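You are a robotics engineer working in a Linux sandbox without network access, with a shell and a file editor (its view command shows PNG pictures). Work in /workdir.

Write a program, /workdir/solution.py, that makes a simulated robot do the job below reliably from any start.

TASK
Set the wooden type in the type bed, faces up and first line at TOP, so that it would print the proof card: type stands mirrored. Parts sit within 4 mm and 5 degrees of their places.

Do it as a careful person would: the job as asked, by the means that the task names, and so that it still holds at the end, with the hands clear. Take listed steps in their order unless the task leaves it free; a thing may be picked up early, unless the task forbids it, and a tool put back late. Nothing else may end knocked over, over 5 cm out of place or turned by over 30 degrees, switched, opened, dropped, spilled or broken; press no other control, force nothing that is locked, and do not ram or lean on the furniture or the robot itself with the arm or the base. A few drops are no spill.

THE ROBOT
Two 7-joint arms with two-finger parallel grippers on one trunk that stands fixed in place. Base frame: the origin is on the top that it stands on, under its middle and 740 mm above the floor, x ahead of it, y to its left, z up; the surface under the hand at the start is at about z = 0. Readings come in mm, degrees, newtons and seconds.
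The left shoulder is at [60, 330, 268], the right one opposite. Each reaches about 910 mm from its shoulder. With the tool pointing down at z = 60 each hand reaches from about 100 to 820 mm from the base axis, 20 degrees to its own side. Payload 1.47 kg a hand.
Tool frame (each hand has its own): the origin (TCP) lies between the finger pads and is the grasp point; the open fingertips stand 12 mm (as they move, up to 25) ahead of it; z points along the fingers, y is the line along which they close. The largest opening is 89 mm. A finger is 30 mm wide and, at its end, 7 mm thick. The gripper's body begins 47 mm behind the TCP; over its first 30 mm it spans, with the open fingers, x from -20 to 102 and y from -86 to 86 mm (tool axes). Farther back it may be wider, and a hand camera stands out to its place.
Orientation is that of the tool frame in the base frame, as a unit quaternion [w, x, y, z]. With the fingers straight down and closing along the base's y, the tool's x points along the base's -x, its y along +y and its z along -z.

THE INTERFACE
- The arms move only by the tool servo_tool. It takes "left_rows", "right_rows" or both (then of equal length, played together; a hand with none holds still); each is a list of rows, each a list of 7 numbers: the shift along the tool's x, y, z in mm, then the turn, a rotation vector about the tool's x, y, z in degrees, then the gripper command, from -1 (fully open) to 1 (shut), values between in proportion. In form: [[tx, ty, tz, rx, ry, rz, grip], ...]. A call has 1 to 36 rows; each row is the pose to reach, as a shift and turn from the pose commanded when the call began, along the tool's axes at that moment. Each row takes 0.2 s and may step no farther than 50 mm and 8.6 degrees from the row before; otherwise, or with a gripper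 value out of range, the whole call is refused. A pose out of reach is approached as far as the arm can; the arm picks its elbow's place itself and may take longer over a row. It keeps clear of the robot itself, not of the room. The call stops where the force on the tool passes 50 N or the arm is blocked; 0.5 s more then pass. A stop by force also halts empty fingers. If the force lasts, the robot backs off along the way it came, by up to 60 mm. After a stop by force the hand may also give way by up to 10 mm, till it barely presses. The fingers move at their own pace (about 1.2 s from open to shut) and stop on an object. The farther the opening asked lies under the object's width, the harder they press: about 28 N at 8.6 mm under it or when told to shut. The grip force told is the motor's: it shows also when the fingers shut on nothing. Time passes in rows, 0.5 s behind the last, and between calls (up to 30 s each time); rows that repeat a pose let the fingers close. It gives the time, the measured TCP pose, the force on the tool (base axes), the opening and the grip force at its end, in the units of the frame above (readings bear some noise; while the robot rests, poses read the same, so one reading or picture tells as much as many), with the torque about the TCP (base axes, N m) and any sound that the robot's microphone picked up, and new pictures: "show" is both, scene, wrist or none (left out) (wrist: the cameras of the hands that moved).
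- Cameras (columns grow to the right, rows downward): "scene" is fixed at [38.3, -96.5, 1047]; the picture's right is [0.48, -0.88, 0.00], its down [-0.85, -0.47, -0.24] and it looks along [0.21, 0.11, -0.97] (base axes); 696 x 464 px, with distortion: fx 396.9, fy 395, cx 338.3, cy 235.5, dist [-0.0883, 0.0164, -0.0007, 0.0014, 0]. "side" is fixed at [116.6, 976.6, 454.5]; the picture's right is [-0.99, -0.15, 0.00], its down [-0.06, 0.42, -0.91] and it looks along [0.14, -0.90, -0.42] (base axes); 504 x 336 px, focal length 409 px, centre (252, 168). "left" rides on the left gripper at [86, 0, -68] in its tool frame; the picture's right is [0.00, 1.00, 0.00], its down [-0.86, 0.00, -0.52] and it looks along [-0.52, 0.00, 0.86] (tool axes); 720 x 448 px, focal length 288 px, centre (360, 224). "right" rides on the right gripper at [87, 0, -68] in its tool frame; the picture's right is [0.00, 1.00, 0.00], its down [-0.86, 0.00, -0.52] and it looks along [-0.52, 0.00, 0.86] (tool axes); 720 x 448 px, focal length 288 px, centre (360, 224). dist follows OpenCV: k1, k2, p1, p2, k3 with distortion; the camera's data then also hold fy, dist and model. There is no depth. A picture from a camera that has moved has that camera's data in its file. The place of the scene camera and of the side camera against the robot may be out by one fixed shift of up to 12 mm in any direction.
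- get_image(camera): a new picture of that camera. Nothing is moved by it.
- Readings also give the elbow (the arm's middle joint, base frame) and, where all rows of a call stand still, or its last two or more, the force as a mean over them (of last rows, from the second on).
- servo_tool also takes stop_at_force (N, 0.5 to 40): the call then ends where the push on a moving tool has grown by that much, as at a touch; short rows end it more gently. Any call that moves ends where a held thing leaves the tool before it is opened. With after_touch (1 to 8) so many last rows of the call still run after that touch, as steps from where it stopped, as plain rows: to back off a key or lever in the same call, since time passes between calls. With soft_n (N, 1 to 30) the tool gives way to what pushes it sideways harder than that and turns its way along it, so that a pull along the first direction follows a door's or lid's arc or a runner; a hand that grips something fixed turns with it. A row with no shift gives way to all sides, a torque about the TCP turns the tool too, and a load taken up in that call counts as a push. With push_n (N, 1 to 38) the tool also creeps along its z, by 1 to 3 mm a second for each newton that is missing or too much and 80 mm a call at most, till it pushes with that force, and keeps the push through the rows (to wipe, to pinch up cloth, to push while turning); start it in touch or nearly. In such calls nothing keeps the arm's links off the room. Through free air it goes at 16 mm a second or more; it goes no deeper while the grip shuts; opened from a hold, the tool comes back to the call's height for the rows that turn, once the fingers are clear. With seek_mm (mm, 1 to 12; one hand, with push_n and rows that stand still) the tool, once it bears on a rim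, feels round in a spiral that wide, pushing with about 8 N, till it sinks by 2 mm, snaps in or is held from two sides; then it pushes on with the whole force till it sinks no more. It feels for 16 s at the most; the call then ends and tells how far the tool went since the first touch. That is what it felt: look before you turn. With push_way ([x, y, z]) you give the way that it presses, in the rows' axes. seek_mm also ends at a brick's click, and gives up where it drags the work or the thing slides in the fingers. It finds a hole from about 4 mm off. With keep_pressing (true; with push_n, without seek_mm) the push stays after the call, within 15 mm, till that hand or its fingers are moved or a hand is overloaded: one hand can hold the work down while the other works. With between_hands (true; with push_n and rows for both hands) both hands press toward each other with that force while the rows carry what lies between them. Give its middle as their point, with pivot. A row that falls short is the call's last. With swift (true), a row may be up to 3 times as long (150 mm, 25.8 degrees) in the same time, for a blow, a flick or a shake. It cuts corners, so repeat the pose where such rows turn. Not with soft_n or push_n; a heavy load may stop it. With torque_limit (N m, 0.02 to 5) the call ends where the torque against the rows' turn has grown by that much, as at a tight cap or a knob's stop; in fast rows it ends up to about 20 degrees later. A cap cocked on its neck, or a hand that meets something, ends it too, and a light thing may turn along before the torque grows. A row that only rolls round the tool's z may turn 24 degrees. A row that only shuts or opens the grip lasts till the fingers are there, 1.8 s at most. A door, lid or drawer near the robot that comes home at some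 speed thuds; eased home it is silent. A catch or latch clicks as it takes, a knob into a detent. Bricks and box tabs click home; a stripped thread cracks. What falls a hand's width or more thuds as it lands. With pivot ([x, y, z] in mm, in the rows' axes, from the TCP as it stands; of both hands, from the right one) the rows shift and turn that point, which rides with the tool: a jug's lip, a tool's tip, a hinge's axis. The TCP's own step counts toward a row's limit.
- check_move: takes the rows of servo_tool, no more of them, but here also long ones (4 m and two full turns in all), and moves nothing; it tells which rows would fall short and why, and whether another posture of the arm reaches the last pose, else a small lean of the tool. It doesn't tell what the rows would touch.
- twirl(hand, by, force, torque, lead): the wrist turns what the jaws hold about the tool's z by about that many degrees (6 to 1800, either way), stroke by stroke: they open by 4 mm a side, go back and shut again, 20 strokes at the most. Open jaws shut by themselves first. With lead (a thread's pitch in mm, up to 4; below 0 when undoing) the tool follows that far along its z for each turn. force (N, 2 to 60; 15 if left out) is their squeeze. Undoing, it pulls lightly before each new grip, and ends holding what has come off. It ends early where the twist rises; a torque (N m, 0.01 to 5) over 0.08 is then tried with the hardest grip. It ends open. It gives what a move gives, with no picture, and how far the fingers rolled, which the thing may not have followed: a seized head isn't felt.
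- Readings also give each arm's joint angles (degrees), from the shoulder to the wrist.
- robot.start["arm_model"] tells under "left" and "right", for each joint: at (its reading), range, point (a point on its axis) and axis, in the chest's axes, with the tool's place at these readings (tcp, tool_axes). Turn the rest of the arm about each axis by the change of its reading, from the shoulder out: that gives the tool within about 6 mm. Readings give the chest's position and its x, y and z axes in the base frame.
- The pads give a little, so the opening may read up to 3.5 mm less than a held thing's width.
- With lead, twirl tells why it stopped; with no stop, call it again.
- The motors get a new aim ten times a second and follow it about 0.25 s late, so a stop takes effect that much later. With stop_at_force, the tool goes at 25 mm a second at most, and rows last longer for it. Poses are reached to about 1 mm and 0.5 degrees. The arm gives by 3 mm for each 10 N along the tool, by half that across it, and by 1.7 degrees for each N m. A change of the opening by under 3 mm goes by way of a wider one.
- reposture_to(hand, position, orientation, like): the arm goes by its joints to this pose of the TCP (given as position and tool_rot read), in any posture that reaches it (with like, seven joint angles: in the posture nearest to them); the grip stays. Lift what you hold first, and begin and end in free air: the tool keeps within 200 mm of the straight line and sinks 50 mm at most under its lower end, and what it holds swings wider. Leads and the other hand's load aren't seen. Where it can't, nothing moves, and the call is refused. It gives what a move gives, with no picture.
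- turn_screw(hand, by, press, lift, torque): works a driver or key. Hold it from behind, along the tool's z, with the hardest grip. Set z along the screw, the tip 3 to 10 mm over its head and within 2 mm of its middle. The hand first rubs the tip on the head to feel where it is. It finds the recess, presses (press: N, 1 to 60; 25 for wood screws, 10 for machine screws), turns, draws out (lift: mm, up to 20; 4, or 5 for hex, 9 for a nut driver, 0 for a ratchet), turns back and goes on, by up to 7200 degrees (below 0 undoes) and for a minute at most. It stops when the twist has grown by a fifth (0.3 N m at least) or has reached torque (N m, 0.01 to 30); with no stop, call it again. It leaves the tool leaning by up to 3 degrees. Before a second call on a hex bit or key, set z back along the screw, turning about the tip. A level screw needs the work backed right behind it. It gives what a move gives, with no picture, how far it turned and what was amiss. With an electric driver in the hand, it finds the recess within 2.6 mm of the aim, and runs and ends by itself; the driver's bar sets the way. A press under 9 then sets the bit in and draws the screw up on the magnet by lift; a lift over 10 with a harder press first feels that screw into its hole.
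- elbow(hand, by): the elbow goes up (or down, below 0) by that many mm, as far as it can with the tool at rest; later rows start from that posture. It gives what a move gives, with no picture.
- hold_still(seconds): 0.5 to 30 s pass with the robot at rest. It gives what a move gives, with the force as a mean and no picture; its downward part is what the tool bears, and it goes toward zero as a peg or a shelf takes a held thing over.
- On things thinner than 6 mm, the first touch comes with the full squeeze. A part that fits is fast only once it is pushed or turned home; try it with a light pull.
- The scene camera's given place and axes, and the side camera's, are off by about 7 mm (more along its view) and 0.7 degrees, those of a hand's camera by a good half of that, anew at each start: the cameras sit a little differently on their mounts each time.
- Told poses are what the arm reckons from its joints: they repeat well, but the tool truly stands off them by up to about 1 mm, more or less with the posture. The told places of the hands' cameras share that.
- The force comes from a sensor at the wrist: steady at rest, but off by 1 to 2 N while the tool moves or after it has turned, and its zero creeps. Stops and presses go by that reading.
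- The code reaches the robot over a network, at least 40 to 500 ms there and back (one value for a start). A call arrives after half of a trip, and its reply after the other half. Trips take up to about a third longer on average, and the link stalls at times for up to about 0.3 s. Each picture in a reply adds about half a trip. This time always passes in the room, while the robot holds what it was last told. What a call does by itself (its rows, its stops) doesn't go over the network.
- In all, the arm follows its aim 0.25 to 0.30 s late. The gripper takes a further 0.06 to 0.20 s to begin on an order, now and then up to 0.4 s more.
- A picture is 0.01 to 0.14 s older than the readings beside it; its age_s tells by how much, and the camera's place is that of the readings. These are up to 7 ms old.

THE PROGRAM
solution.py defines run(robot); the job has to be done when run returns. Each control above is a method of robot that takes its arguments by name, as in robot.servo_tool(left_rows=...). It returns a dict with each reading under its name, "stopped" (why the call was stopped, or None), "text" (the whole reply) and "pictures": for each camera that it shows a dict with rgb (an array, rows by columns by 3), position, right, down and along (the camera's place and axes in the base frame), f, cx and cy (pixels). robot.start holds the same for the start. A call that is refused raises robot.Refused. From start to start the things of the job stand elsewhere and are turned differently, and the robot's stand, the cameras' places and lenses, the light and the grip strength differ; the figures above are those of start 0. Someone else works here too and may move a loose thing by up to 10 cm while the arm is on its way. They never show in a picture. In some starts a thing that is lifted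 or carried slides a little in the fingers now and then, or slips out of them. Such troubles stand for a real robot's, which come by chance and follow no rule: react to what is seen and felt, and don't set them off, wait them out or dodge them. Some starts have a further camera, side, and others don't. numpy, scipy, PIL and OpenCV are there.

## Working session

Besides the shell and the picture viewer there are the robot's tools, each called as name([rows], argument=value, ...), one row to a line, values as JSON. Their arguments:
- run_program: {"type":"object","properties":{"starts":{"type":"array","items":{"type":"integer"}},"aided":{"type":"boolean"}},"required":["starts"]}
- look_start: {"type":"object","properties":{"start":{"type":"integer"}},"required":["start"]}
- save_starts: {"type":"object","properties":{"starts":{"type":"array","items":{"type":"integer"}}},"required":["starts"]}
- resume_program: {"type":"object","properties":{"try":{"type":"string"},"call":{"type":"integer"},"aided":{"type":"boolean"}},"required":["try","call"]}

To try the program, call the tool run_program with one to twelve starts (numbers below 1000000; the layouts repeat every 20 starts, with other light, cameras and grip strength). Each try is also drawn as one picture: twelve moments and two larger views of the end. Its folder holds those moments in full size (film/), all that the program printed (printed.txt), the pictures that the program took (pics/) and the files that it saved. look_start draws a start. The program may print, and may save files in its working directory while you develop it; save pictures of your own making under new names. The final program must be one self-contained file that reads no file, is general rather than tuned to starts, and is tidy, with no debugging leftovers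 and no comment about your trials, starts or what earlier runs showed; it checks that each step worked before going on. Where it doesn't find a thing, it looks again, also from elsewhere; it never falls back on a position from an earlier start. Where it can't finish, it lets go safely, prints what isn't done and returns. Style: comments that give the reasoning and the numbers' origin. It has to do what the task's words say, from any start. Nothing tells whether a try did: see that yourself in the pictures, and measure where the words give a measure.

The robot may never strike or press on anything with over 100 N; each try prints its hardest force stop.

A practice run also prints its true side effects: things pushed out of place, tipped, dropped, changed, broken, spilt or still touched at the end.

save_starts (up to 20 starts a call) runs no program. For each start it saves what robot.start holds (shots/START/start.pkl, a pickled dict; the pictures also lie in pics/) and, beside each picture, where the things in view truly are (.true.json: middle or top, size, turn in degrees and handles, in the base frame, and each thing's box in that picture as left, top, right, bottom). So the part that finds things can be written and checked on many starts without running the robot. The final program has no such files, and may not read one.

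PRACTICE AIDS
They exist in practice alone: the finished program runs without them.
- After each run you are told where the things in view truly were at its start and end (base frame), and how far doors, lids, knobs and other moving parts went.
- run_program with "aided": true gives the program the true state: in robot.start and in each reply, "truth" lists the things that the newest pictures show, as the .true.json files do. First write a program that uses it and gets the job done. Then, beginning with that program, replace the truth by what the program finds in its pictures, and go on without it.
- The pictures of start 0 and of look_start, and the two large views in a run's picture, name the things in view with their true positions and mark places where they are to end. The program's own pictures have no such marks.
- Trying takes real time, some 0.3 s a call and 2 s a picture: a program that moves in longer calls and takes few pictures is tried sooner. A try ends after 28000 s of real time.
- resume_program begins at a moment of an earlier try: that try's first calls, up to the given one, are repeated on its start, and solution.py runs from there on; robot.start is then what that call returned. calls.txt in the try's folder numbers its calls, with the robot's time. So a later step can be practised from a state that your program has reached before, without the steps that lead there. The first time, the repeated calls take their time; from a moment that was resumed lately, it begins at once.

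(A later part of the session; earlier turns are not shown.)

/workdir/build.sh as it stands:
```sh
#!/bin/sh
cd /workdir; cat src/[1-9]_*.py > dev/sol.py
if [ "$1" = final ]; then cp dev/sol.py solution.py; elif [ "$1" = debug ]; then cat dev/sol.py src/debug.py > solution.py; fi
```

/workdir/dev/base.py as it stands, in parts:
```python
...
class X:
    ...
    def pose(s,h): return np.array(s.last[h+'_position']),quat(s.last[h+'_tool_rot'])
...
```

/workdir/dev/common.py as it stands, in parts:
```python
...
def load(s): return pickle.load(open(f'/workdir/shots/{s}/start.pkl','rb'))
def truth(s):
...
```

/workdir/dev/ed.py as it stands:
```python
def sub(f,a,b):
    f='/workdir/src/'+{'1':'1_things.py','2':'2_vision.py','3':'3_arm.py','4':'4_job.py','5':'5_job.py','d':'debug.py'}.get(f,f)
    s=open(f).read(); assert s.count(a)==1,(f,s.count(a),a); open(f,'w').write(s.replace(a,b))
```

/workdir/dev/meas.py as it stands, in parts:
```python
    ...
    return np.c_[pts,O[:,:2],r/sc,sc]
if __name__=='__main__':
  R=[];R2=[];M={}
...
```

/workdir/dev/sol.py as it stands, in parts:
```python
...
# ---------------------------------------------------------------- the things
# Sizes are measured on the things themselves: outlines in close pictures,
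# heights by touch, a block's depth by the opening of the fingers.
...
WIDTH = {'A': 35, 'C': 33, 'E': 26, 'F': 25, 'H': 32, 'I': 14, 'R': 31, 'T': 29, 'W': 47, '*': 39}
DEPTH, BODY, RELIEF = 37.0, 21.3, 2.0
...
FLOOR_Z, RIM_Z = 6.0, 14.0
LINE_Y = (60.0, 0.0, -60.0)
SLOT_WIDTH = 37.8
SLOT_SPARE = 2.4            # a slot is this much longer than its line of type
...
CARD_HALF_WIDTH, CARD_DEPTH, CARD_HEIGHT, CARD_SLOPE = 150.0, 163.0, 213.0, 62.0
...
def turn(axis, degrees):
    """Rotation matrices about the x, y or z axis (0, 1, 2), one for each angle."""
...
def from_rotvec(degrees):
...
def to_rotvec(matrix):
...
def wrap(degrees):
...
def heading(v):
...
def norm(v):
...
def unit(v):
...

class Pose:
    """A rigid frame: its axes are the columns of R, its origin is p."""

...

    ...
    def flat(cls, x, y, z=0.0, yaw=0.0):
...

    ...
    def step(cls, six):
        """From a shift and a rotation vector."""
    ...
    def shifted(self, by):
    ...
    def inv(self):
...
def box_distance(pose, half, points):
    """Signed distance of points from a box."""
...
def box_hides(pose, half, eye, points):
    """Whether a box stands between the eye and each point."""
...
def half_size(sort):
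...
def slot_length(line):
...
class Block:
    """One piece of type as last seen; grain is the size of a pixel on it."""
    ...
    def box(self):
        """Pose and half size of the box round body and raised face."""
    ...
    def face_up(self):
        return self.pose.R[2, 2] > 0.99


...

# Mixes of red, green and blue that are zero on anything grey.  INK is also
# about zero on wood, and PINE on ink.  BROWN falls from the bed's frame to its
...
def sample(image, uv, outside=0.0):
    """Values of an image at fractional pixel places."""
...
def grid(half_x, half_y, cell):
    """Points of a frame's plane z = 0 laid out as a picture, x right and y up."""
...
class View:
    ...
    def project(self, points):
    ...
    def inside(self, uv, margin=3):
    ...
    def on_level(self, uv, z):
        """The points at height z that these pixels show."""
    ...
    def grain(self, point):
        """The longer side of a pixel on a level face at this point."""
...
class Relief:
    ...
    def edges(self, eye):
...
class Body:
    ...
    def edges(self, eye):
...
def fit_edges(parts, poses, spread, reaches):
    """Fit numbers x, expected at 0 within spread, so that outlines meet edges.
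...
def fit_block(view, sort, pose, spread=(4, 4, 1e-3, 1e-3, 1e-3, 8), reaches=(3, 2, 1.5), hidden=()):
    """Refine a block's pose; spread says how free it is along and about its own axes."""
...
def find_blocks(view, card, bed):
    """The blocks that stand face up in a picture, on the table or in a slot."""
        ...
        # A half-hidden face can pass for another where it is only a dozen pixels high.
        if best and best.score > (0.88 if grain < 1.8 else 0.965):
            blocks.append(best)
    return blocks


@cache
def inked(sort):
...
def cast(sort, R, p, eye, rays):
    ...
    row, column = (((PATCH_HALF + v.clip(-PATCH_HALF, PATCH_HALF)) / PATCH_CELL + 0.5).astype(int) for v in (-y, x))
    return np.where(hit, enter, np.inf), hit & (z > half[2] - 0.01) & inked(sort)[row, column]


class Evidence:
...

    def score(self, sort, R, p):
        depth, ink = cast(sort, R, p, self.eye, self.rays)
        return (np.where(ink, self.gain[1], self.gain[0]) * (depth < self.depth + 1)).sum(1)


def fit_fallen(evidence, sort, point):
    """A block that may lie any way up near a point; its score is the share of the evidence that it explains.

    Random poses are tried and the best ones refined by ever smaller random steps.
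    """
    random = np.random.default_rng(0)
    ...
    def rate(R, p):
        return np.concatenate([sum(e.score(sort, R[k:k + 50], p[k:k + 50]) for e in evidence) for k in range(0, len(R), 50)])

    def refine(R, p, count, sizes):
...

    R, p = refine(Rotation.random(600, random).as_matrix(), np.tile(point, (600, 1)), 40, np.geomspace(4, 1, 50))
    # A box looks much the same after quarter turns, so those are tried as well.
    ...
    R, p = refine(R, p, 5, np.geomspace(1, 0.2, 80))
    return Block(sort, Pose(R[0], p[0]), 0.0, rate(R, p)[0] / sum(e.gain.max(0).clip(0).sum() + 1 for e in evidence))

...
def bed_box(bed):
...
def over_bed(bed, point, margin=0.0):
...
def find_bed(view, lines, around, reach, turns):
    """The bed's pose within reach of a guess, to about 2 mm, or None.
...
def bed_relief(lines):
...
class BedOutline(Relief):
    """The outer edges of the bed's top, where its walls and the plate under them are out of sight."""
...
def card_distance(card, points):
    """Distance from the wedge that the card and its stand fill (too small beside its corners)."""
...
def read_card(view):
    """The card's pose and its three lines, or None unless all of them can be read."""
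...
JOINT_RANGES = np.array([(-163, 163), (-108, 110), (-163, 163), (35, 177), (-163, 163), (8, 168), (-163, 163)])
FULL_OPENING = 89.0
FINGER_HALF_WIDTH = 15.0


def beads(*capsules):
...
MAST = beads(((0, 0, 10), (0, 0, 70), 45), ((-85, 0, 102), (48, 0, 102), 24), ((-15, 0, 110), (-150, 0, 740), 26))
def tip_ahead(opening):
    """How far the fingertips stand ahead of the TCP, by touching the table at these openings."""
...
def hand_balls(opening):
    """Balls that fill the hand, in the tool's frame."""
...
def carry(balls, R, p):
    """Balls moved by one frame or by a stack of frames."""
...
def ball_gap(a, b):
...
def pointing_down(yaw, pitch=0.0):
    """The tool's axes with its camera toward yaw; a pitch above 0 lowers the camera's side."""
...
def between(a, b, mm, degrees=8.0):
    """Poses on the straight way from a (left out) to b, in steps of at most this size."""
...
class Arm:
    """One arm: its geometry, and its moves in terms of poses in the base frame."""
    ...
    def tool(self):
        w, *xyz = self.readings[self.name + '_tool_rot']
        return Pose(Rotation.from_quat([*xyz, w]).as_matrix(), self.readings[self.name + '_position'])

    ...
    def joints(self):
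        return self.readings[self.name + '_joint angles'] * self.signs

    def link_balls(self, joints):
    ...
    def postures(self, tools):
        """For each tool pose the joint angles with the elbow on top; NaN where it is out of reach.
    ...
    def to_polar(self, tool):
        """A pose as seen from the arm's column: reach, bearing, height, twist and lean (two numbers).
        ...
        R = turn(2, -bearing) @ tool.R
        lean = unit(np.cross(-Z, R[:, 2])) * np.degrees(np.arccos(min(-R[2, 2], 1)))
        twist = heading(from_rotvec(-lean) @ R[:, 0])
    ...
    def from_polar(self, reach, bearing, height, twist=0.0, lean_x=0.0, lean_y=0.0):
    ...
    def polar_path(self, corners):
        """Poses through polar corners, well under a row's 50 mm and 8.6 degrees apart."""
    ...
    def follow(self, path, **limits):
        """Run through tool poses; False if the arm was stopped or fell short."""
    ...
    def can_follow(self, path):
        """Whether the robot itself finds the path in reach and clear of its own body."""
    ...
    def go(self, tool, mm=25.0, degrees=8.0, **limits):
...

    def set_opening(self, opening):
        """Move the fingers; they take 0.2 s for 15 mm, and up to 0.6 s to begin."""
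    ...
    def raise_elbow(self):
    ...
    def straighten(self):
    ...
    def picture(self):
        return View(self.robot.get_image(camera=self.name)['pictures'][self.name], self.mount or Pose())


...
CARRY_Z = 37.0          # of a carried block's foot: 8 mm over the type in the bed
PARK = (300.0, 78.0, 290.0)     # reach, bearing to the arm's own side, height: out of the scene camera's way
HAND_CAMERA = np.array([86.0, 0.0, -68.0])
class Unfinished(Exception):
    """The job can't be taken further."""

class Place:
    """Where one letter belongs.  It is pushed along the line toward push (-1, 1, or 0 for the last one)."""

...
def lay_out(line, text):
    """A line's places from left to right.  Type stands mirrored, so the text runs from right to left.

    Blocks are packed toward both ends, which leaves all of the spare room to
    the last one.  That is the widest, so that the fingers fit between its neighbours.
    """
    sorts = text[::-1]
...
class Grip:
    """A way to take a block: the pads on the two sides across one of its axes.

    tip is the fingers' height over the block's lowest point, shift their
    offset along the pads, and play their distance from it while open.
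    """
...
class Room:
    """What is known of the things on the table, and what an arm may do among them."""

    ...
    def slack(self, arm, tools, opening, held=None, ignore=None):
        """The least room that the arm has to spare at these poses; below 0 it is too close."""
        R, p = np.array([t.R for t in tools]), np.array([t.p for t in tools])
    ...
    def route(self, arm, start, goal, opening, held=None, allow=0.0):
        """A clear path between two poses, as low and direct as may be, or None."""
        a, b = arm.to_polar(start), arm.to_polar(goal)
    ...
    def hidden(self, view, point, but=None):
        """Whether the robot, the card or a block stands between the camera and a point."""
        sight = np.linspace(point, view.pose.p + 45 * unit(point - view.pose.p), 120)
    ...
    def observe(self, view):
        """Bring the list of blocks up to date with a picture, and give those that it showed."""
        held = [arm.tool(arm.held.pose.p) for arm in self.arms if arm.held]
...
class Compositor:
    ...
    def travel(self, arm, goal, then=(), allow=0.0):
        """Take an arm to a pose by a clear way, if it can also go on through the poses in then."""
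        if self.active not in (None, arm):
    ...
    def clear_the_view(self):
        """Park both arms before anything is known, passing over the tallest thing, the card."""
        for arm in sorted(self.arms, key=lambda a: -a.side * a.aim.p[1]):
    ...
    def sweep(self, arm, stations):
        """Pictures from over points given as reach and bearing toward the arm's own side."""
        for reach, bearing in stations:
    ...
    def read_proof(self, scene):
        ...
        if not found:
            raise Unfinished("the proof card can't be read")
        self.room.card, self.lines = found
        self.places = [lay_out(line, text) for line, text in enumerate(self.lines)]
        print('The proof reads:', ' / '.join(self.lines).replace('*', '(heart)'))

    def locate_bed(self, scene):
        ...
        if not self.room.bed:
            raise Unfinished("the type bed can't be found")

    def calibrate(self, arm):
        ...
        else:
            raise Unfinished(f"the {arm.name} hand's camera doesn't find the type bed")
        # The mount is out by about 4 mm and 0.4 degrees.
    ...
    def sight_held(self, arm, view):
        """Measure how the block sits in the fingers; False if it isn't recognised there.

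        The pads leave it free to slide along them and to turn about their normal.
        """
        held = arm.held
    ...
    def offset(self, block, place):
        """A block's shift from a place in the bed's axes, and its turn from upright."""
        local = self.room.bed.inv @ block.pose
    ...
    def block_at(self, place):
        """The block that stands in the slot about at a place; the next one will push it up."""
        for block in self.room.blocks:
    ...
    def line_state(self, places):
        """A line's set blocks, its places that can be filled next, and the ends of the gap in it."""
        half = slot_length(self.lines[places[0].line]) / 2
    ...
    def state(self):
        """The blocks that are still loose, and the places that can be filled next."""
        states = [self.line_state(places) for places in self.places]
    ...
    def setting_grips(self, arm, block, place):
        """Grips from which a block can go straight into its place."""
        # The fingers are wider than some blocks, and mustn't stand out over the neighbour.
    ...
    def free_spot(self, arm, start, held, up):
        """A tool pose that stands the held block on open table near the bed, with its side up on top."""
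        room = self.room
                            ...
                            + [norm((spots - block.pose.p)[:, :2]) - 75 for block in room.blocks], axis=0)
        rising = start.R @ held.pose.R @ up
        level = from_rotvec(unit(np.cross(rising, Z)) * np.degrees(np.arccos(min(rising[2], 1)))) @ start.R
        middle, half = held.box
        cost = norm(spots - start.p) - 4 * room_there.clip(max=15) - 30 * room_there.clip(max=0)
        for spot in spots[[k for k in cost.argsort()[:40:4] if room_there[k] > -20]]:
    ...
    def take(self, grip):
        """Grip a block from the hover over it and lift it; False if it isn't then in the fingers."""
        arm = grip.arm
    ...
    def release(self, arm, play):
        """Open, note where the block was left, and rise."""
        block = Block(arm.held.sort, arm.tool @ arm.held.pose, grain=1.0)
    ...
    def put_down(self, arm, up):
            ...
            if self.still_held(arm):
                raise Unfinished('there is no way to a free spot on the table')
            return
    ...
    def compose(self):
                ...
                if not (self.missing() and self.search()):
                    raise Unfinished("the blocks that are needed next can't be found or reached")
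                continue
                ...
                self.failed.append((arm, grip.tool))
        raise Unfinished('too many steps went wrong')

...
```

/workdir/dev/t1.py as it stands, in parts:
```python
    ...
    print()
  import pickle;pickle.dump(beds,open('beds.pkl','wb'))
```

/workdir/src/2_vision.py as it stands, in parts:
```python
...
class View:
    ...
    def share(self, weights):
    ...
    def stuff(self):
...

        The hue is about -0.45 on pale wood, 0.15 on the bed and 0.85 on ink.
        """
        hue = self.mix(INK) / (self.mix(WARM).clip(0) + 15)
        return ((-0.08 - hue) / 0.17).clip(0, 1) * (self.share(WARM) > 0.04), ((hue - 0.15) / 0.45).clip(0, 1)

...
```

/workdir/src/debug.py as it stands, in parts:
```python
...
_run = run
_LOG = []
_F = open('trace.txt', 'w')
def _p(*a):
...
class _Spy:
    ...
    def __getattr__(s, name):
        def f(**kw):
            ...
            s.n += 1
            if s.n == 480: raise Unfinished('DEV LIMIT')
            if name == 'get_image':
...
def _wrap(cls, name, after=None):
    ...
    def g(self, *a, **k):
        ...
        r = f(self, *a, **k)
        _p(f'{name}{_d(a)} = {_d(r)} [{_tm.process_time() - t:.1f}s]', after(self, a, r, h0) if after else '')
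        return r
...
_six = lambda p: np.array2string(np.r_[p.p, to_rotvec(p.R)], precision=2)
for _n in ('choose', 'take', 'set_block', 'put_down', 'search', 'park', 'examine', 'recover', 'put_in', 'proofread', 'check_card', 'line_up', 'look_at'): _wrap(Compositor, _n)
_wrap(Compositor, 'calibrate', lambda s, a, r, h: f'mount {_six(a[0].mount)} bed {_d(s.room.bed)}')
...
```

View /workdir/out/s.png

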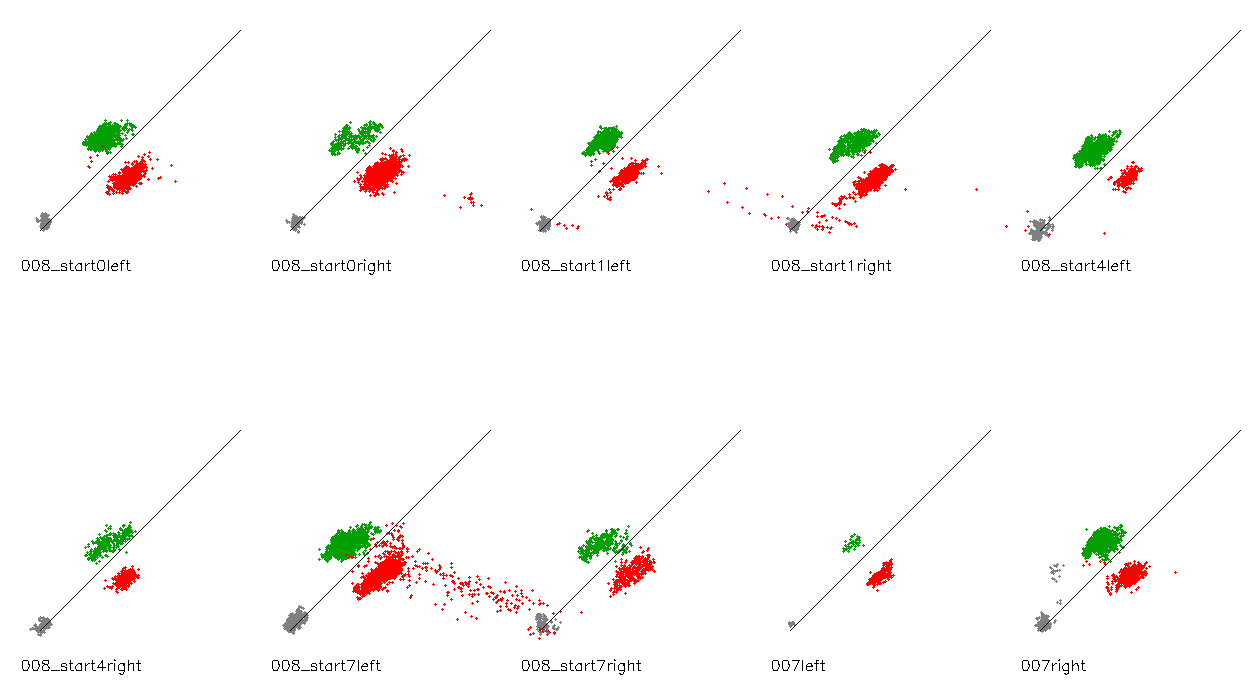

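```bash
cd /workdir/dev && python - <<'E'
from ed import sub
sub('2',"The hue is about -0.45 on pale wood, 0.15 on the bed and 0.85 on ink.","The hue is about -0.2 on pale wood, 0.2 on the bed and 0.85 on ink; grey has no warmth.")
sub('2',"return ((-0.08 - hue) / 0.17).clip(0, 1) * (self.share(WARM) > 0.04), ((hue - 0.15) / 0.45).clip(0, 1)",
"""warmth = ((self.share(WARM) - 0.035) / 0.04).clip(0, 1)
        return warmth * ((0.09 - hue) / 0.1).clip(0, 1), warmth * ((hue - 0.25) / 0.3).clip(0, 1)""")
E
../build.sh; python meas2.py | grep -v "^    " | cut -c1-67; python t3.py
cat > t5.py <<'E'
# synthetic tumbled blocks
from lg import *
import time
rng=np.random.default_rng(1);lines=('CRAFT','WITH*','HEART');bed=Pose.flat(329,130,0,-90)
CAM=Pose(np.array([[0,1,0],[-.857,0,-.515],[-.515,0,.857]]).T,HAND_CAMERA)
def render(T,blocks):
    c=T@CAM;pic=dict(rgb=np.zeros((448,720,3),np.uint8),position=c.p,right=c.R[:,0],down=c.R[:,1],along=c.R[:,2],f=288,cx=360,cy=224)
    v=View(pic);uv=np.stack(np.meshgrid(np.arange(720),np.arange(448)),-1).reshape(-1,2);r=unit(v.rays(uv));fall=np.maximum(-r[:,2],1e-3)
    h=bed_height(lines,bed.inv(c.p+r*((c.p[2]-14)/fall)[:,None]));D=(c.p[2]-h)/fall;col=np.where(h[:,None]==14,(125,90,65),(150,150,150))
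    for b in blocks:
        (d,),(i,)=cast(b.sort,b.pose.R[None],b.pose.p[None],c.p,r);m=d<D;col[m]=np.where(i[m,None],(170,55,55),(200,170,120));D=np.minimum(d,D)
    pic['rgb']=(col.reshape(448,720,3)+rng.normal(0,2,(448,720,3))).astype(np.uint8)
    return View(pic,Pose.step(rng.normal(0,1,6)*(.6,.6,.6,.1,.1,.1)))
SY=[np.eye(3),turn(2,180)]
for k in range(24):
    s=list(WIDTH)[k%10];R=Rotation.random(None,rng).as_matrix() if k%2 else turn(2,rng.uniform(0,360))@Rotation.create_group('O').as_matrix()[rng.integers(24)]
    xy=bed(np.r_[rng.uniform(-140,140,2),0]);others=[Block(p.sort,bed@p.pose) for i,t in enumerate(lines) for p in lay_out(i,t) if rng.random()<.5]
    b=Block(s,Pose(R,xy+Z*80));g=np.array(list(product(*[np.linspace(-1,1,7)]*3)))
    while True:
        q=b.box[0](g*b.box[1])
        if (q[:,2]<bed_height(lines,bed.inv(q))+.3).any() or any(box_distance(*o.box,q).min()<.3 for o in others): break
        b.pose=b.pose.shifted(-Z*.3)
    vs=[render(Pose(pointing_down(a),b.pose.p*(1,1,0)+Z*110+turn(2,a)@X*25),others+[b]) for a in (0,110,-110)]
    c=b.pose.p+rng.normal(0,3,3);t0=time.time()
    f=fit_fallen([Evidence(v,c,42,bed,lines,others) for v in vs],s,c)
    print(s,f'{time.time()-t0:.1f}s z{b.pose.p[2]:.0f} up{R[2,2]:.1f} score {f.score:.2f} err {norm(f.pose.p-b.pose.p):.1f} ang {min(norm(to_rotvec(R.T@f.pose.R@S)) for S in SY):.0f}',end=' | ' if k%2==0 else '\n')
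E
python t5.py
```

```text
pos err sd [0.91 0.97 1.62] [ 3.54  3.75 17.93]
A 53 score min/med 0.000 0.980 held [ 0.74  0.08  0.39 -0.2   0.95]
C 34 score min/med -0.133 0.972 held [ 0.37  0.29  0.73 -2.26  0.98
E 78 score min/med 0.000 0.962 held [ 0.94 -0.31 -0.26 -2.31  0.96]
F 49 score min/med 0.000 0.976 held [ 1.2  -0.03  0.98 -1.51  0.98]
H 83 score min/med -0.432 0.974 held [ 0.61  0.11  0.81 -0.85  0.96
I 56 score min/med 0.866 0.962 held [ 1.02  0.24 -0.72 -2.69  0.94]
R 81 score min/med 0.000 0.973 held [ 1.3   0.04  0.27 -0.81  0.95]
T 140 score min/med -0.068 0.985 held [ 0.81  0.03 -0.16 -1.72  0.9
W 4 score min/med 0.000 0.489 held  foot/top -0.19 -0.24
* 41 score min/med 0.000 0.981 held [ 1.19 -0.03  0.87 -1.52  0.98]
held sd [0.9  0.41 1.01 0.99 0.02]
{'name': 'letter f type block', 'centre': [389.0, 90.0, 21.0], 'size': [25.0, 37.0, 23.0], 'yaw': 26.0, 'tilt': 121, 'foot_top_z': [5.0, 38.0]}
0.39954161643981934 0.8936752028944766 [385.99  90.63  22.95] -137.1861771268089 62.215344326146194
{'name': 'letter t type block', 'centre': [390.0, -9.0, 21.0], 'size': [29.0, 37.0, 23.0], 'yaw': -89.0, 'tilt': 13, 'foot_top_z': [6.0, 37.0]}
0.3742849826812744 0.927813880021365 [389.95  -7.98  22.78] -88.22359641333006 13.628915458025622
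A 0.6s z33 up0.0 score 0.95 err 1.2 ang 1 | C 0.6s z50 up0.6 score 0.81 err 1.4 ang 1
E 0.6s z42 up-1.0 score 0.88 err 0.6 ang 3 | F 0.6s z35 up0.6 score 0.89 err 0.5 ang 1
H 0.6s z42 up-1.0 score 0.91 err 0.8 ang 2 | I 0.5s z24 up-0.5 score 0.92 err 0.2 ang 3
R 0.6s z45 up0.0 score 0.90 err 1.1 ang 1 | T 0.6s z24 up0.7 score 0.95 err 0.5 ang 2
W 0.6s z40 up1.0 score 0.87 err 0.5 ang 1 | * 0.6s z35 up-0.1 score 0.90 err 1.4 ang 2
A 0.6s z27 up-1.0 score 0.99 err 0.7 ang 1 | C 0.6s z35 up0.3 score 0.84 err 0.7 ang 1
E 0.6s z40 up1.0 score 0.86 err 0.3 ang 2 | F 0.5s z22 up-0.2 score 0.96 err 0.3 ang 4
H 0.6s z33 up0.0 score 0.95 err 1.9 ang 1 | I 0.5s z45 up-0.1 score 0.74 err 0.4 ang 3
R 0.6s z33 up0.0 score 0.62 err 1.3 ang 1 | T 0.6s z52 up-0.1 score 0.74 err 1.9 ang 0
W 0.6s z25 up1.0 score 0.90 err 1.1 ang 1 | * 0.6s z54 up-0.2 score 0.84 err 1.4 ang 2
A 0.7s z18 up0.0 score 0.95 err 0.6 ang 2 | C 0.7s z31 up0.9 score 0.92 err 1.2 ang 1
E 0.6s z13 up0.0 score 0.95 err 1.1 ang 3 | F 0.6s z52 up0.6 score 0.90 err 0.4 ang 1
```

View /workdir/out/s.png

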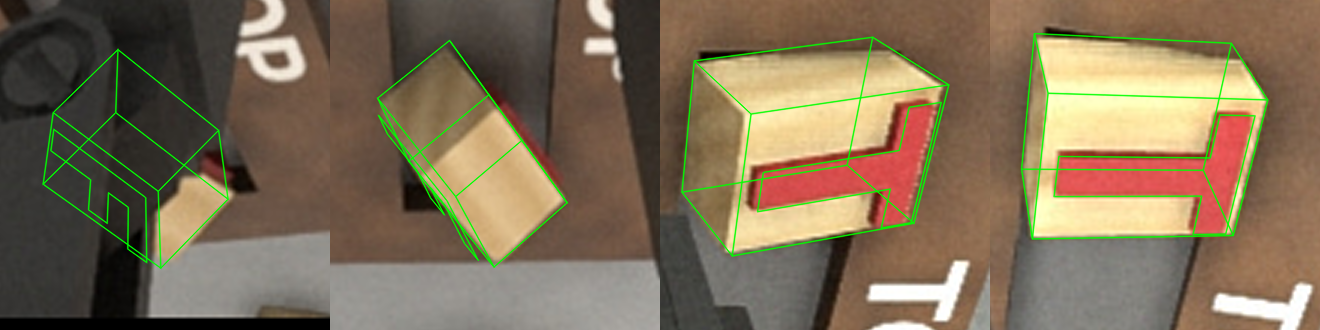

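```bash
cd /workdir && cp src/4_job.py dev/old_4_job.py && cat > src/4_job.py <<'E'
# ----------------------------------------------------------------- planning

HOVER = 42.0            # over a grip: the block then shows ahead of the fingertips
# How far the fingertips go past a block's middle.  At LEVEL they stay 2 mm over the
# rim when the block is home; at SHALLOW they pass over the rim beside a block on the table.
DEEP, LEVEL, SHALLOW = 6.0, 1.6, -4.0


class Place:
    """Where one letter belongs.  It is pushed along the line toward push (-1, 1, or 0 for the last one)."""

    def __init__(self, sort, line, x, push):
        self.sort, self.line, self.push = sort, line, push
        self.pose = Pose.flat(x, LINE_Y[line], FLOOR_Z + BODY / 2)


def lay_out(line, text):
    """A line's places from left to right.  Type stands mirrored, so the text runs from right to left.

    Blocks are packed toward both ends, which leaves all of the spare room to
    the last one.  That is the widest, so that the fingers fit between its neighbours.
    """
    sorts = text[::-1]
    widths = np.array([WIDTH[sort] for sort in sorts])
    push = np.sign(np.arange(len(sorts)) - widths.argmax())
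    middles = widths.cumsum() - widths / 2 - widths.sum() / 2 + push * SLOT_SPARE / 2
    return [Place(sort, line, x, int(way)) for sort, x, way in zip(sorts, middles, push)]


def lean_in(sort, middle, way, play, rim):
    """A block's poses for entering a gap, first against the wall that lies this way from its middle.

    The gap is wider than the block by play, and its walls end at the height rim.
    The leading lower edge dips 4 mm into the gap, 2.5 mm from its wall, while the
    other edge stays 2.4 mm over the rim; that allows for errors of about 2 mm.
    """
    half = abs(way) @ half_size(sort)
    slant = np.degrees(np.arcsin(6.4 / (2 * half)))

    def edge_at(past_wall, over_rim, tilt):
        edge = middle * (1, 1, 0) + way * (half + play / 2 + past_wall) + Z * (rim + over_rim)
        return Pose(from_rotvec(np.cross(Z, way) * tilt), edge) @ Pose(p=Z * BODY / 2 - way * half)

    # Aiming 1 mm past the wall makes sure of touching it, with about 3 N.
    return [edge_at(-2.5, 3, slant), edge_at(-2.5, -4, slant), edge_at(0.4, -4, slant),
            edge_at(1, -4.5, 0), edge_at(-play / 2, -6, 0)]


class Grip:
    """A way to take a block: the pads on the two sides across one of its axes.

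    shift is the fingers' offset along the pads, and play their distance from it while open.
    """

    def __init__(self, arm, block, axis, flip, pitch=0.0, depth=LEVEL, shift=0.0, play=6.0):
        self.arm, self.block = arm, block
        middle, half = block.box
        self.width = 2 * half[axis]
        self.opening = self.width + 2 * play
        y = flip * middle.R[:, axis]
        x = unit(np.cross(Z, y))
        z = np.cross(x, y)
        R = np.c_[x, y, z] @ turn(1, -pitch)
        # A pitched finger leads with a corner, which is kept at the depth and near the block's middle.
        tips = middle.p + z * (depth - FINGER_HALF_WIDTH * abs(np.sin(np.radians(pitch)))) + x * (shift - pitch / 6)
        self.tool = Pose(R, tips - R[:, 2] * tip_ahead(self.width))
        self.hover = self.tool.shifted(-z * HOVER)
        self.held = Block(block.sort, self.tool.inv @ block.pose)
        self.place = None       # where it is to be set, or
        self.up = None          # the block's own direction that is to point up on the table
        self.allow = 0.0        # the least slack that it was planned with


class Room:
    """What is known of the things on the table, and what an arm may do among them."""

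    def __init__(self, arms):
        self.arms = arms
        self.card = self.bed = None
        self.lines, self.places = (), []
        self.blocks = []
        self.bad_grips, self.bad_spots = [], []     # what was tried in vain

    # ---- what the pictures show

    def hidden(self, view, point, but=None):
        """Whether the robot, the card or a block stands between the camera and a point."""
        sight = np.linspace(point, view.pose.p + 45 * unit(point - view.pose.p), 120)
        if ball_gap(np.c_[sight, np.zeros(len(sight))], np.vstack([MAST] + [arm.balls() for arm in self.arms])) < 3:
            return True
        boxes = view.fingers + [block.box for block in self.blocks if block is not but]
        return card_distance(self.card, sight).min() < 10 or any(box_hides(*b, view.pose.p, point) for b in boxes)

    def looks_at_bed(self, view):
        return view.pose.p[2] < 300 and over_bed(self.bed, view.on_level(view.centre, 0)[0], 10)

    def sight_bed(self, view):
        """The bed's pose as the arm reckons here: its told pose is out by up to 1 mm, with the posture."""
        if not self.looks_at_bed(view):
            return self.bed
        hidden = view.fingers + [(block.pose, block.half + 2.5) for block in self.blocks]
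        local = view.pose.inv @ self.bed
        parts = [(view, bed_relief(self.lines), hidden), (view, BedOutline(), hidden)]
        x = fit_edges(parts, lambda x: [local @ Pose.step(x)] * 2, (1.5, 1.5, 0.7, 0.1, 0.1, 0.4), (6, 4, 2, 2))
        return self.bed @ Pose.step(x)

    def in_slot(self, block):
        local = self.bed.inv @ block.pose
        return abs(local.p[1] - LINE_Y).min() < 3 and abs(wrap(4 * local.yaw)) < 4 * 4

    def observe(self, view):
        """Bring the list of blocks up to date with a picture, and give those that it showed."""
        correction = self.bed @ self.sight_bed(view).inv
        seen = []
        for block in find_blocks(view, self.card, self.bed):
            if over_bed(self.bed, block.pose.p):
                # Type is measured against the bed's own edges.  What is askew there can't be standing flat.
                block.pose = correction @ block.pose
                if not (self.looks_at_bed(view) and block.grain < 1.3 and self.in_slot(block)):
                    continue
            seen.append(block)
        unseen = [old for old in self.blocks if not any(old.overlaps(new) for new in seen)]
        for new in seen:
            rivals = [old for old in self.blocks if old not in seen and old.overlaps(new)]
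            if all(new.grain < max(1.3 * old.grain, 1.0) for old in rivals):
                self.blocks = [block for block in self.blocks if block not in rivals] + [new]
        for old in unseen:
            uv = view.project(old.pose.p + Z * 4 + grid(5, 5, 2.5))
            bare = view.inside(uv).all() and np.median(sample(view.share(WARM), uv)) < 0.04
            # One too many of a sort means that a block is seen where somebody has moved it to.
            moved = self.surplus(old.sort) > 0 and not over_bed(self.bed, old.pose.p) and any(
                new.sort == old.sort and norm(new.pose.p - old.pose.p) < 120 for new in seen)
            if moved or bare and view.grain(old.pose.p) < max(1.5, old.grain) and not self.hidden(view, old.pose.p, old):
                self.blocks.remove(old)
        return seen

    def strays(self, view):
        """Points where a picture shows wood or ink that belongs to nothing known, the largest patch first."""
        mask = (sum(view.stuff) > 0.5).astype(np.uint8)
        corners = np.array(list(product((1, -1), repeat=3)))
        for block in self.blocks:
            middle, half = block.box
            local = view.pose.inv(middle(corners * (half + 2.5 * min(view.grain(middle.p), 3))))
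            if local[:, 2].min() > 10:
                cv2.fillConvexPoly(mask, cv2.convexHull(view.pixels(local).round().astype(np.int32)), 0)
        _, _, stats, centres = cv2.connectedComponentsWithStats(cv2.morphologyEx(mask, cv2.MORPH_OPEN, np.ones((3, 3))))
        found = []
        for pixels, centre in zip(stats[1:, 4], centres[1:]):
            point = view.on_level(centre, RIM_Z)[0]
            area = pixels * (view.pose.inv(point)[2] / view.focal[0]) ** 2
            reach = min(norm((point - arm.shoulder)[:2]) for arm in self.arms)
            # A block shows 300 to 2200 square mm, less if it lies on others.
            if 100 < area < 6000 and 70 < reach < 680 and point[0] > -20 and view.grain(point) < 4:
                if card_distance(self.card, np.linspace(view.pose.p, point, 200)).min() > 5:
                    found.append((area, point))
        return [point for _, point in sorted(found, key=lambda f: -f[0])]

    # ---- the state of the forme

    def surplus(self, sort):
        known = self.blocks + [arm.held for arm in self.arms if arm.held]
        return sum(block.sort == sort for block in known) - ''.join(self.lines).count(sort)

    def missing(self):
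        return [sort for sort in WIDTH for _ in range(-self.surplus(sort))]

    def offset(self, block, place):
        """A block's shift from a place in the bed's axes, and its turn from upright."""
        local = self.bed.inv @ block.pose
        angle = place.pose.gap(local)[1]
        if block.sort in 'HI':      # these are the same upside down
            angle = min(angle, place.pose.gap(local @ Pose.flat(0, 0, yaw=180))[1])
        return local.p - place.pose.p, angle

    def block_at(self, place):
        """The block that stands in the slot about at a place; the next one will push it up."""
        for block in self.blocks:
            if block.sort == place.sort:
                shift, angle = self.offset(block, place)
                if angle < 5 and (abs(shift) < (8, 3.5, 3.5)).all():
                    return block
        return None

    def line_state(self, line):
        """A line's set blocks, its places that can be filled next, and the ends of the gap in it."""
        places, half = self.places[line], slot_length(self.lines[line]) / 2
        done, ready, gap, inner = [], [], [-half, half], {}
        for end, push in enumerate((-1, 1)):
            for place in [p for p in places[::-push] if p.push == push]:
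                block = self.block_at(place)
                if not block:
                    ready.append(place)
                    break
                done.append(block)
                inner[end] = block, place
                gap[end] = self.bed.inv(block.pose.p)[0] - push * block.half[0]
        last = next(place for place in places if not place.push)
        if ready:
            return done, ready, gap
        if self.block_at(last):
            return done + [self.block_at(last)], [], gap
        if gap[1] - gap[0] > WIDTH[last.sort] - 0.5:
            return done, [last], gap
        # The gap is too short, so the neighbour that is more out of place has to be set again.
        block, place = max(inner.values(), key=lambda pair: abs(self.offset(*pair)[0][0]))
        return [b for b in done if b is not block], [place], gap

    def state(self):
        """The blocks that are still loose, and the places that can be filled next."""
        states = [self.line_state(line) for line in range(len(self.lines))]
        done = [block for state in states for block in state[0]]
        return [block for block in self.blocks if block not in done], [p for state in states for p in state[1]]

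    # ---- room to move

    def slack(self, arm, tools, opening, held=None, ignore=None):
        """The least room that the arm has to spare at these poses; below 0 it is too close."""
        R, p = np.array([t.R for t in tools]), np.array([t.p for t in tools])
        balls = hand_balls(round(opening))
        if held:
            corners = np.array(list(product((-1, 0, 1), (-1, 0, 1), (-1, 1)))) * (held.box[1] - 3)
            balls = np.vstack([balls, np.c_[held.box[0](corners), np.full(len(corners), 5)]])
        hand = carry(balls, R, p)
        # The fingertips are known to a millimetre, the hand's bulkier parts to a few.
        reach = hand[..., 3] + np.where(balls[:, 3] < 8, 0.8, 4)
        boxes = [block.box for block in self.blocks if block is not ignore and norm(block.pose.p - p).min() < 200]
        if self.bed:
            boxes.append(bed_box(self.bed))
        gaps = [(hand[..., 2] - reach).min()] + [(box_distance(*box, hand[..., :3]) - reach).min() for box in boxes]
        if min(gaps) < -5:
            return min(gaps)
        joints = arm.postures(tools)
        if not ((joints > JOINT_RANGES[:, 0]) & (joints < JOINT_RANGES[:, 1])).all():
            return -99.0
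        if len(tools) > 1 and abs(np.diff(joints[:, 6])).max() > 180:
            return -99.0
        links = arm.link_balls(joints)
        wrist = np.concatenate([links[6], links[5]], 1)
        outer = np.concatenate([hand, wrist], 1)
        whole = np.concatenate([outer, links[4]], 1)
        other = next(a for a in self.arms if a is not arm)
        gaps += [ball_gap(outer, links[0]) - 10, ball_gap(outer, links[2]) - 10, ball_gap(whole, MAST) - 10,
                 ball_gap(whole[:, whole[0, :, 3] > 6], other.balls()) - 20, (wrist[..., 2] - wrist[..., 3]).min() - 60]
        if self.card:       # its place is known to about 8 mm
            gaps.append((card_distance(self.card, whole[..., :3]) - whole[..., 3]).min() - 12)
        return min(gaps)

    def route(self, arm, start, goal, opening, held=None, allow=0.0):
        """A clear path between two poses, as low and direct as may be, or None."""
        if self.slack(arm, [goal], opening, held) < allow - 1:
            return None
        a, b = arm.to_polar(start), arm.to_polar(goal)
        # An arm that already stands too close to something may still leave.
        allow = min(allow, max(self.slack(arm, [start], opening, held), -10)) - 1
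        for rise, swerve in product((0, 20, 45, 120, 270), (False, True)):
            over_a, over_b = a.copy(), b.copy()
            over_a[2] = over_b[2] = max(a[2], b[2], min(a[2], b[2]) + rise)
            out_a, out_b = over_a.copy(), over_b.copy()
            if swerve:      # turn in the open ring between the robot's own body and the card
                for corner in (out_a, out_b):
                    corner[0] = np.clip(corner[0], 280, 380)
                    corner[1] = arm.side * max(arm.side * corner[1], -55)
            path = arm.polar_path([a, over_a, out_a, out_b, over_b, b])
            if self.slack(arm, path, opening, held) >= allow:
                return path
        return None

    # ---- grips

    def can_grip(self, grip, allow):
        if any(arm is grip.arm and max(tool.gap(grip.tool)) < 6 for arm, tool in self.bad_grips):
            return False
        way_down = [grip.hover] + between(grip.hover, grip.tool, 15)
        # Shut 4 mm a side past the block's width, the pads would show a neighbour that they catch too.
        return (self.slack(grip.arm, way_down, grip.opening, ignore=grip.block) > allow
                and self.slack(grip.arm, [grip.tool], grip.width - 8, ignore=grip.block) > allow)

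    def setting_grips(self, arm, block, place):
        """Grips from which a block can go straight into its place."""
        # The fingers are wider than some blocks, and mustn't stand out over the neighbour.
        beside = self.places[place.line][0 if place.push < 0 else -1] is not place
        shift = max(FINGER_HALF_WIDTH + 2.5 - block.half[0], 0) * place.push * beside
        grips = []
        for (depth, play), flip in product(((LEVEL, 6), (LEVEL, 3.5), (SHALLOW, 5)), (1, -1)):
            grip = Grip(arm, block, 1, flip, 0, depth, shift * flip, play)
            grip.place = place
            home = self.bed @ place.pose @ grip.held.pose.inv
            twists = arm.postures([grip.tool, home])[:, 6]
            # Tilting the block into the slot takes a few more degrees of the wrist.
            if abs(twists[1]) < 156 and not np.isnan(twists[0]):
                grips.append(((-depth, -play, abs(twists[0] - twists[1])), grip))
        return [grip for _, grip in sorted(grips, key=lambda g: g[0])]

    def fetching_grips(self, arm, block):
        """Grips to bring a block to open table, first those that turn its face upward, then those that lean least.

        Taken with the hand leaning one way and put down with it leaning the
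        other, a block makes a quarter turn.  Toward its camera the hand can
        lean by 40 degrees, away from it by 63.
        """
        rising = block.pose.R[2]
        sides = list(np.vstack([np.eye(3), -np.eye(3)]))
        top = max(sides, key=lambda side: rising @ side)
        ways = []
        for up, axis, flip, pitch in product(sides, (1, 0, 2), (1, -1), (0, 12, -12, 22, -22, 30, -30, 37, -37, -45, -53)):
            if (up is top or up[2] > top[2]) and not up[axis] and abs(rising[axis]) < 0.65:
                x, _, z = Grip(arm, block, axis, flip, pitch).held.pose.R @ up
                last_pitch = heading((-z, -x))
                if -63 < last_pitch < 40:
                    lean = max(pitch, last_pitch, -0.8 * pitch, -0.8 * last_pitch)
                    ways.append(((-up[2], round(lean)), up, axis, flip, pitch))
        for _, up, axis, flip, pitch in sorted(ways, key=lambda way: way[0]):
            for shift, depth, play in product((0, 9, -9) if over_bed(self.bed, block.pose.p) else (0,),
                                              (DEEP, LEVEL, SHALLOW) if abs(pitch) < 15 else (DEEP, LEVEL), (6, 3.5)):
                grip = Grip(arm, block, axis, flip, pitch, depth, shift, play)
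                grip.up = up
                yield grip

    def free_spot(self, arm, start, held, up):
        """A tool pose that stands the held block on open table near the bed, with its side up on top."""
        spots = self.bed(grid(300, 240, 20)).reshape(-1, 3)
        reach = norm((spots - arm.shoulder)[:, :2])
        taken = [block.pose.p for block in self.blocks] + self.bad_spots
        # Room for open fingers all round, and for the whole hand beside the card and the robot.
        room = np.min([box_distance(*bed_box(self.bed), spots) - 50, card_distance(self.card, spots) - 110,
                       -self.card.inv(spots)[:, 1], 320 - norm(spots - self.bed.p), norm(spots) - 210,
                       reach - 250, 520 - reach]
                      + [norm((spots - other.shoulder)[:, :2]) - 200 for other in self.arms]
                      + [norm((spots - point)[:, :2]) - 75 for point in taken], axis=0)
        rising = start.R @ held.pose.R @ up
        level = from_rotvec(unit(np.cross(rising, Z)) * np.degrees(np.arccos(min(rising[2], 1)))) @ start.R
        level = turn(2, -heading(start.p - arm.shoulder)) @ level
        # A block that is left on its side should face away from the arm, which can then turn it up.
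        face = level @ held.pose.R[:, 2]
        twists = sorted((0, 40, -40, 80, -80, 120, -120, 160, -160), key=lambda a: -round((turn(2, a) @ face)[0], 1))
        middle, half = held.box
        cost = norm(spots - start.p) - 4 * room.clip(max=15) - 30 * room.clip(max=0)
        for spot in spots[[k for k in cost.argsort()[:40:4] if room[k] > -20]]:
            for twist in twists:
                R = turn(2, heading(spot - arm.shoulder) + twist) @ level
                tool = Pose(R, spot + Z * (half @ abs(up)) - R @ middle.p)
                if self.slack(arm, [tool.shifted(Z * HOVER), tool], 2 * half @ abs(middle.R[1]) + 12) > 0:
                    return tool
        return None

    def choose(self, arms, blocks, active):
        """The next grip on one of these loose blocks, or None.

        What has fallen over or lies in the bed comes first.  Then a block that
        can be set straight away, else one that has to be brought into the open.
        """
        loose, ready = self.state()
        astray = [block for block in loose if not block.face_up or over_bed(self.bed, block.pose.p)]
        wanted = [block for block in loose if any(place.sort == block.sort for place in ready)]
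        in_the_way = [block for block in loose if any(0 < norm(block.pose.p - b.pose.p) < 55 for b in wanted + astray)]

        def reach(arm, block):
            return norm((block.pose.p - arm.shoulder)[:2])

        def effort(pair):
            arm, block = pair
            return norm(block.pose.p - arm.aim.p) + 600 * (arm is not active) + 15 * max(reach(*pair) - 520, 0)

        def grips(pairs):
            for (arm, block), place in product(pairs, ready):
                covered = any(box_distance(*b.box, self.bed(place.pose.p)) < 30 for b in astray if b is not block)
                if block.sort == place.sort and block.face_up and not covered:
                    yield from self.setting_grips(arm, block, place)
            for arm, block in pairs:
                yield from self.fetching_grips(arm, block)

        # Brushing a loose neighbour by a hair does no harm, if there is no better way.
        for group, allow in ((astray, 0), (astray, -2), (wanted, 0), (wanted, -2), (in_the_way, 0), (astray + wanted, -4)):
            pairs = sorted(product(arms, [block for block in blocks if block in group]), key=effort)
            for far in (False, True):
                for grip in grips([pair for pair in pairs if (reach(*pair) > 620) == far]):
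                    if self.can_grip(grip, allow):
                        if grip.place or self.free_spot(grip.arm, grip.hover, grip.held, grip.up):
                            grip.allow = allow
                            return grip
        return None


E
cat > src/5_job.py <<'E'
# ------------------------------------------------------------------ the job

CARRY_Z = 38.0          # of a carried block's foot: 9 mm over the type in the bed
PARK = (300.0, 78.0, 290.0)     # reach, bearing to the arm's own side, height: out of the scene camera's way


class Unfinished(Exception):
    """The job can't be taken further."""


def named(text):
    return text.replace('*', '(heart)')


class Compositor:
    def __init__(self, robot):
        self.robot = robot
        readings = dict(robot.start)
        self.arms = [Arm(robot, name, readings) for name in ('left', 'right')]
        self.room = Room(self.arms)
        self.scene_mount = Pose()
        self.active = None          # the arm that is out over the table
        self.examined = None        # the block that has just been measured from all sides

    # ---- getting about

    def travel(self, arm, goal, then=(), allow=0.0):
        """Take an arm to a pose by a clear way, if it can also go on through the poses in then."""
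        if self.active not in (None, arm):
            self.park(self.active)
        path = self.room.route(arm, arm.aim, goal, max(arm.width, arm.opening), arm.held, allow)
        if not path or not arm.can_follow(path + list(then)):
            return False
        self.active = arm
        if not arm.follow(path):
            return False
        arm.raise_elbow()
        return True

    def park(self, arm):
        reach, bearing, height = PARK
        goal = arm.from_polar(reach, arm.side * bearing, height)
        self.active = arm
        if not self.travel(arm, goal):
            # Above the card nothing but the robot is in the way, and it keeps clear of itself.
            here = arm.to_polar(arm.aim)
            up = np.array([np.clip(here[0], 250, 600), here[1], max(here[2], 330), *here[3:]])
            arm.follow(arm.polar_path([here, up, arm.to_polar(goal)]))
        if not arm.held and arm.opening < FULL_OPENING:
            arm.set_opening(FULL_OPENING)
        arm.straighten()
        self.active = None

    def clear_the_view(self):
        """Park both arms before anything is known, passing over the tallest thing, the card."""
        for arm in sorted(self.arms, key=lambda a: -a.side * a.aim.p[1]):
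            arm.rise_to(CARD_HEIGHT + 80, 30)
            self.park(arm)

    # ---- looking

    def scene_view(self):
        if self.active:
            self.park(self.active)
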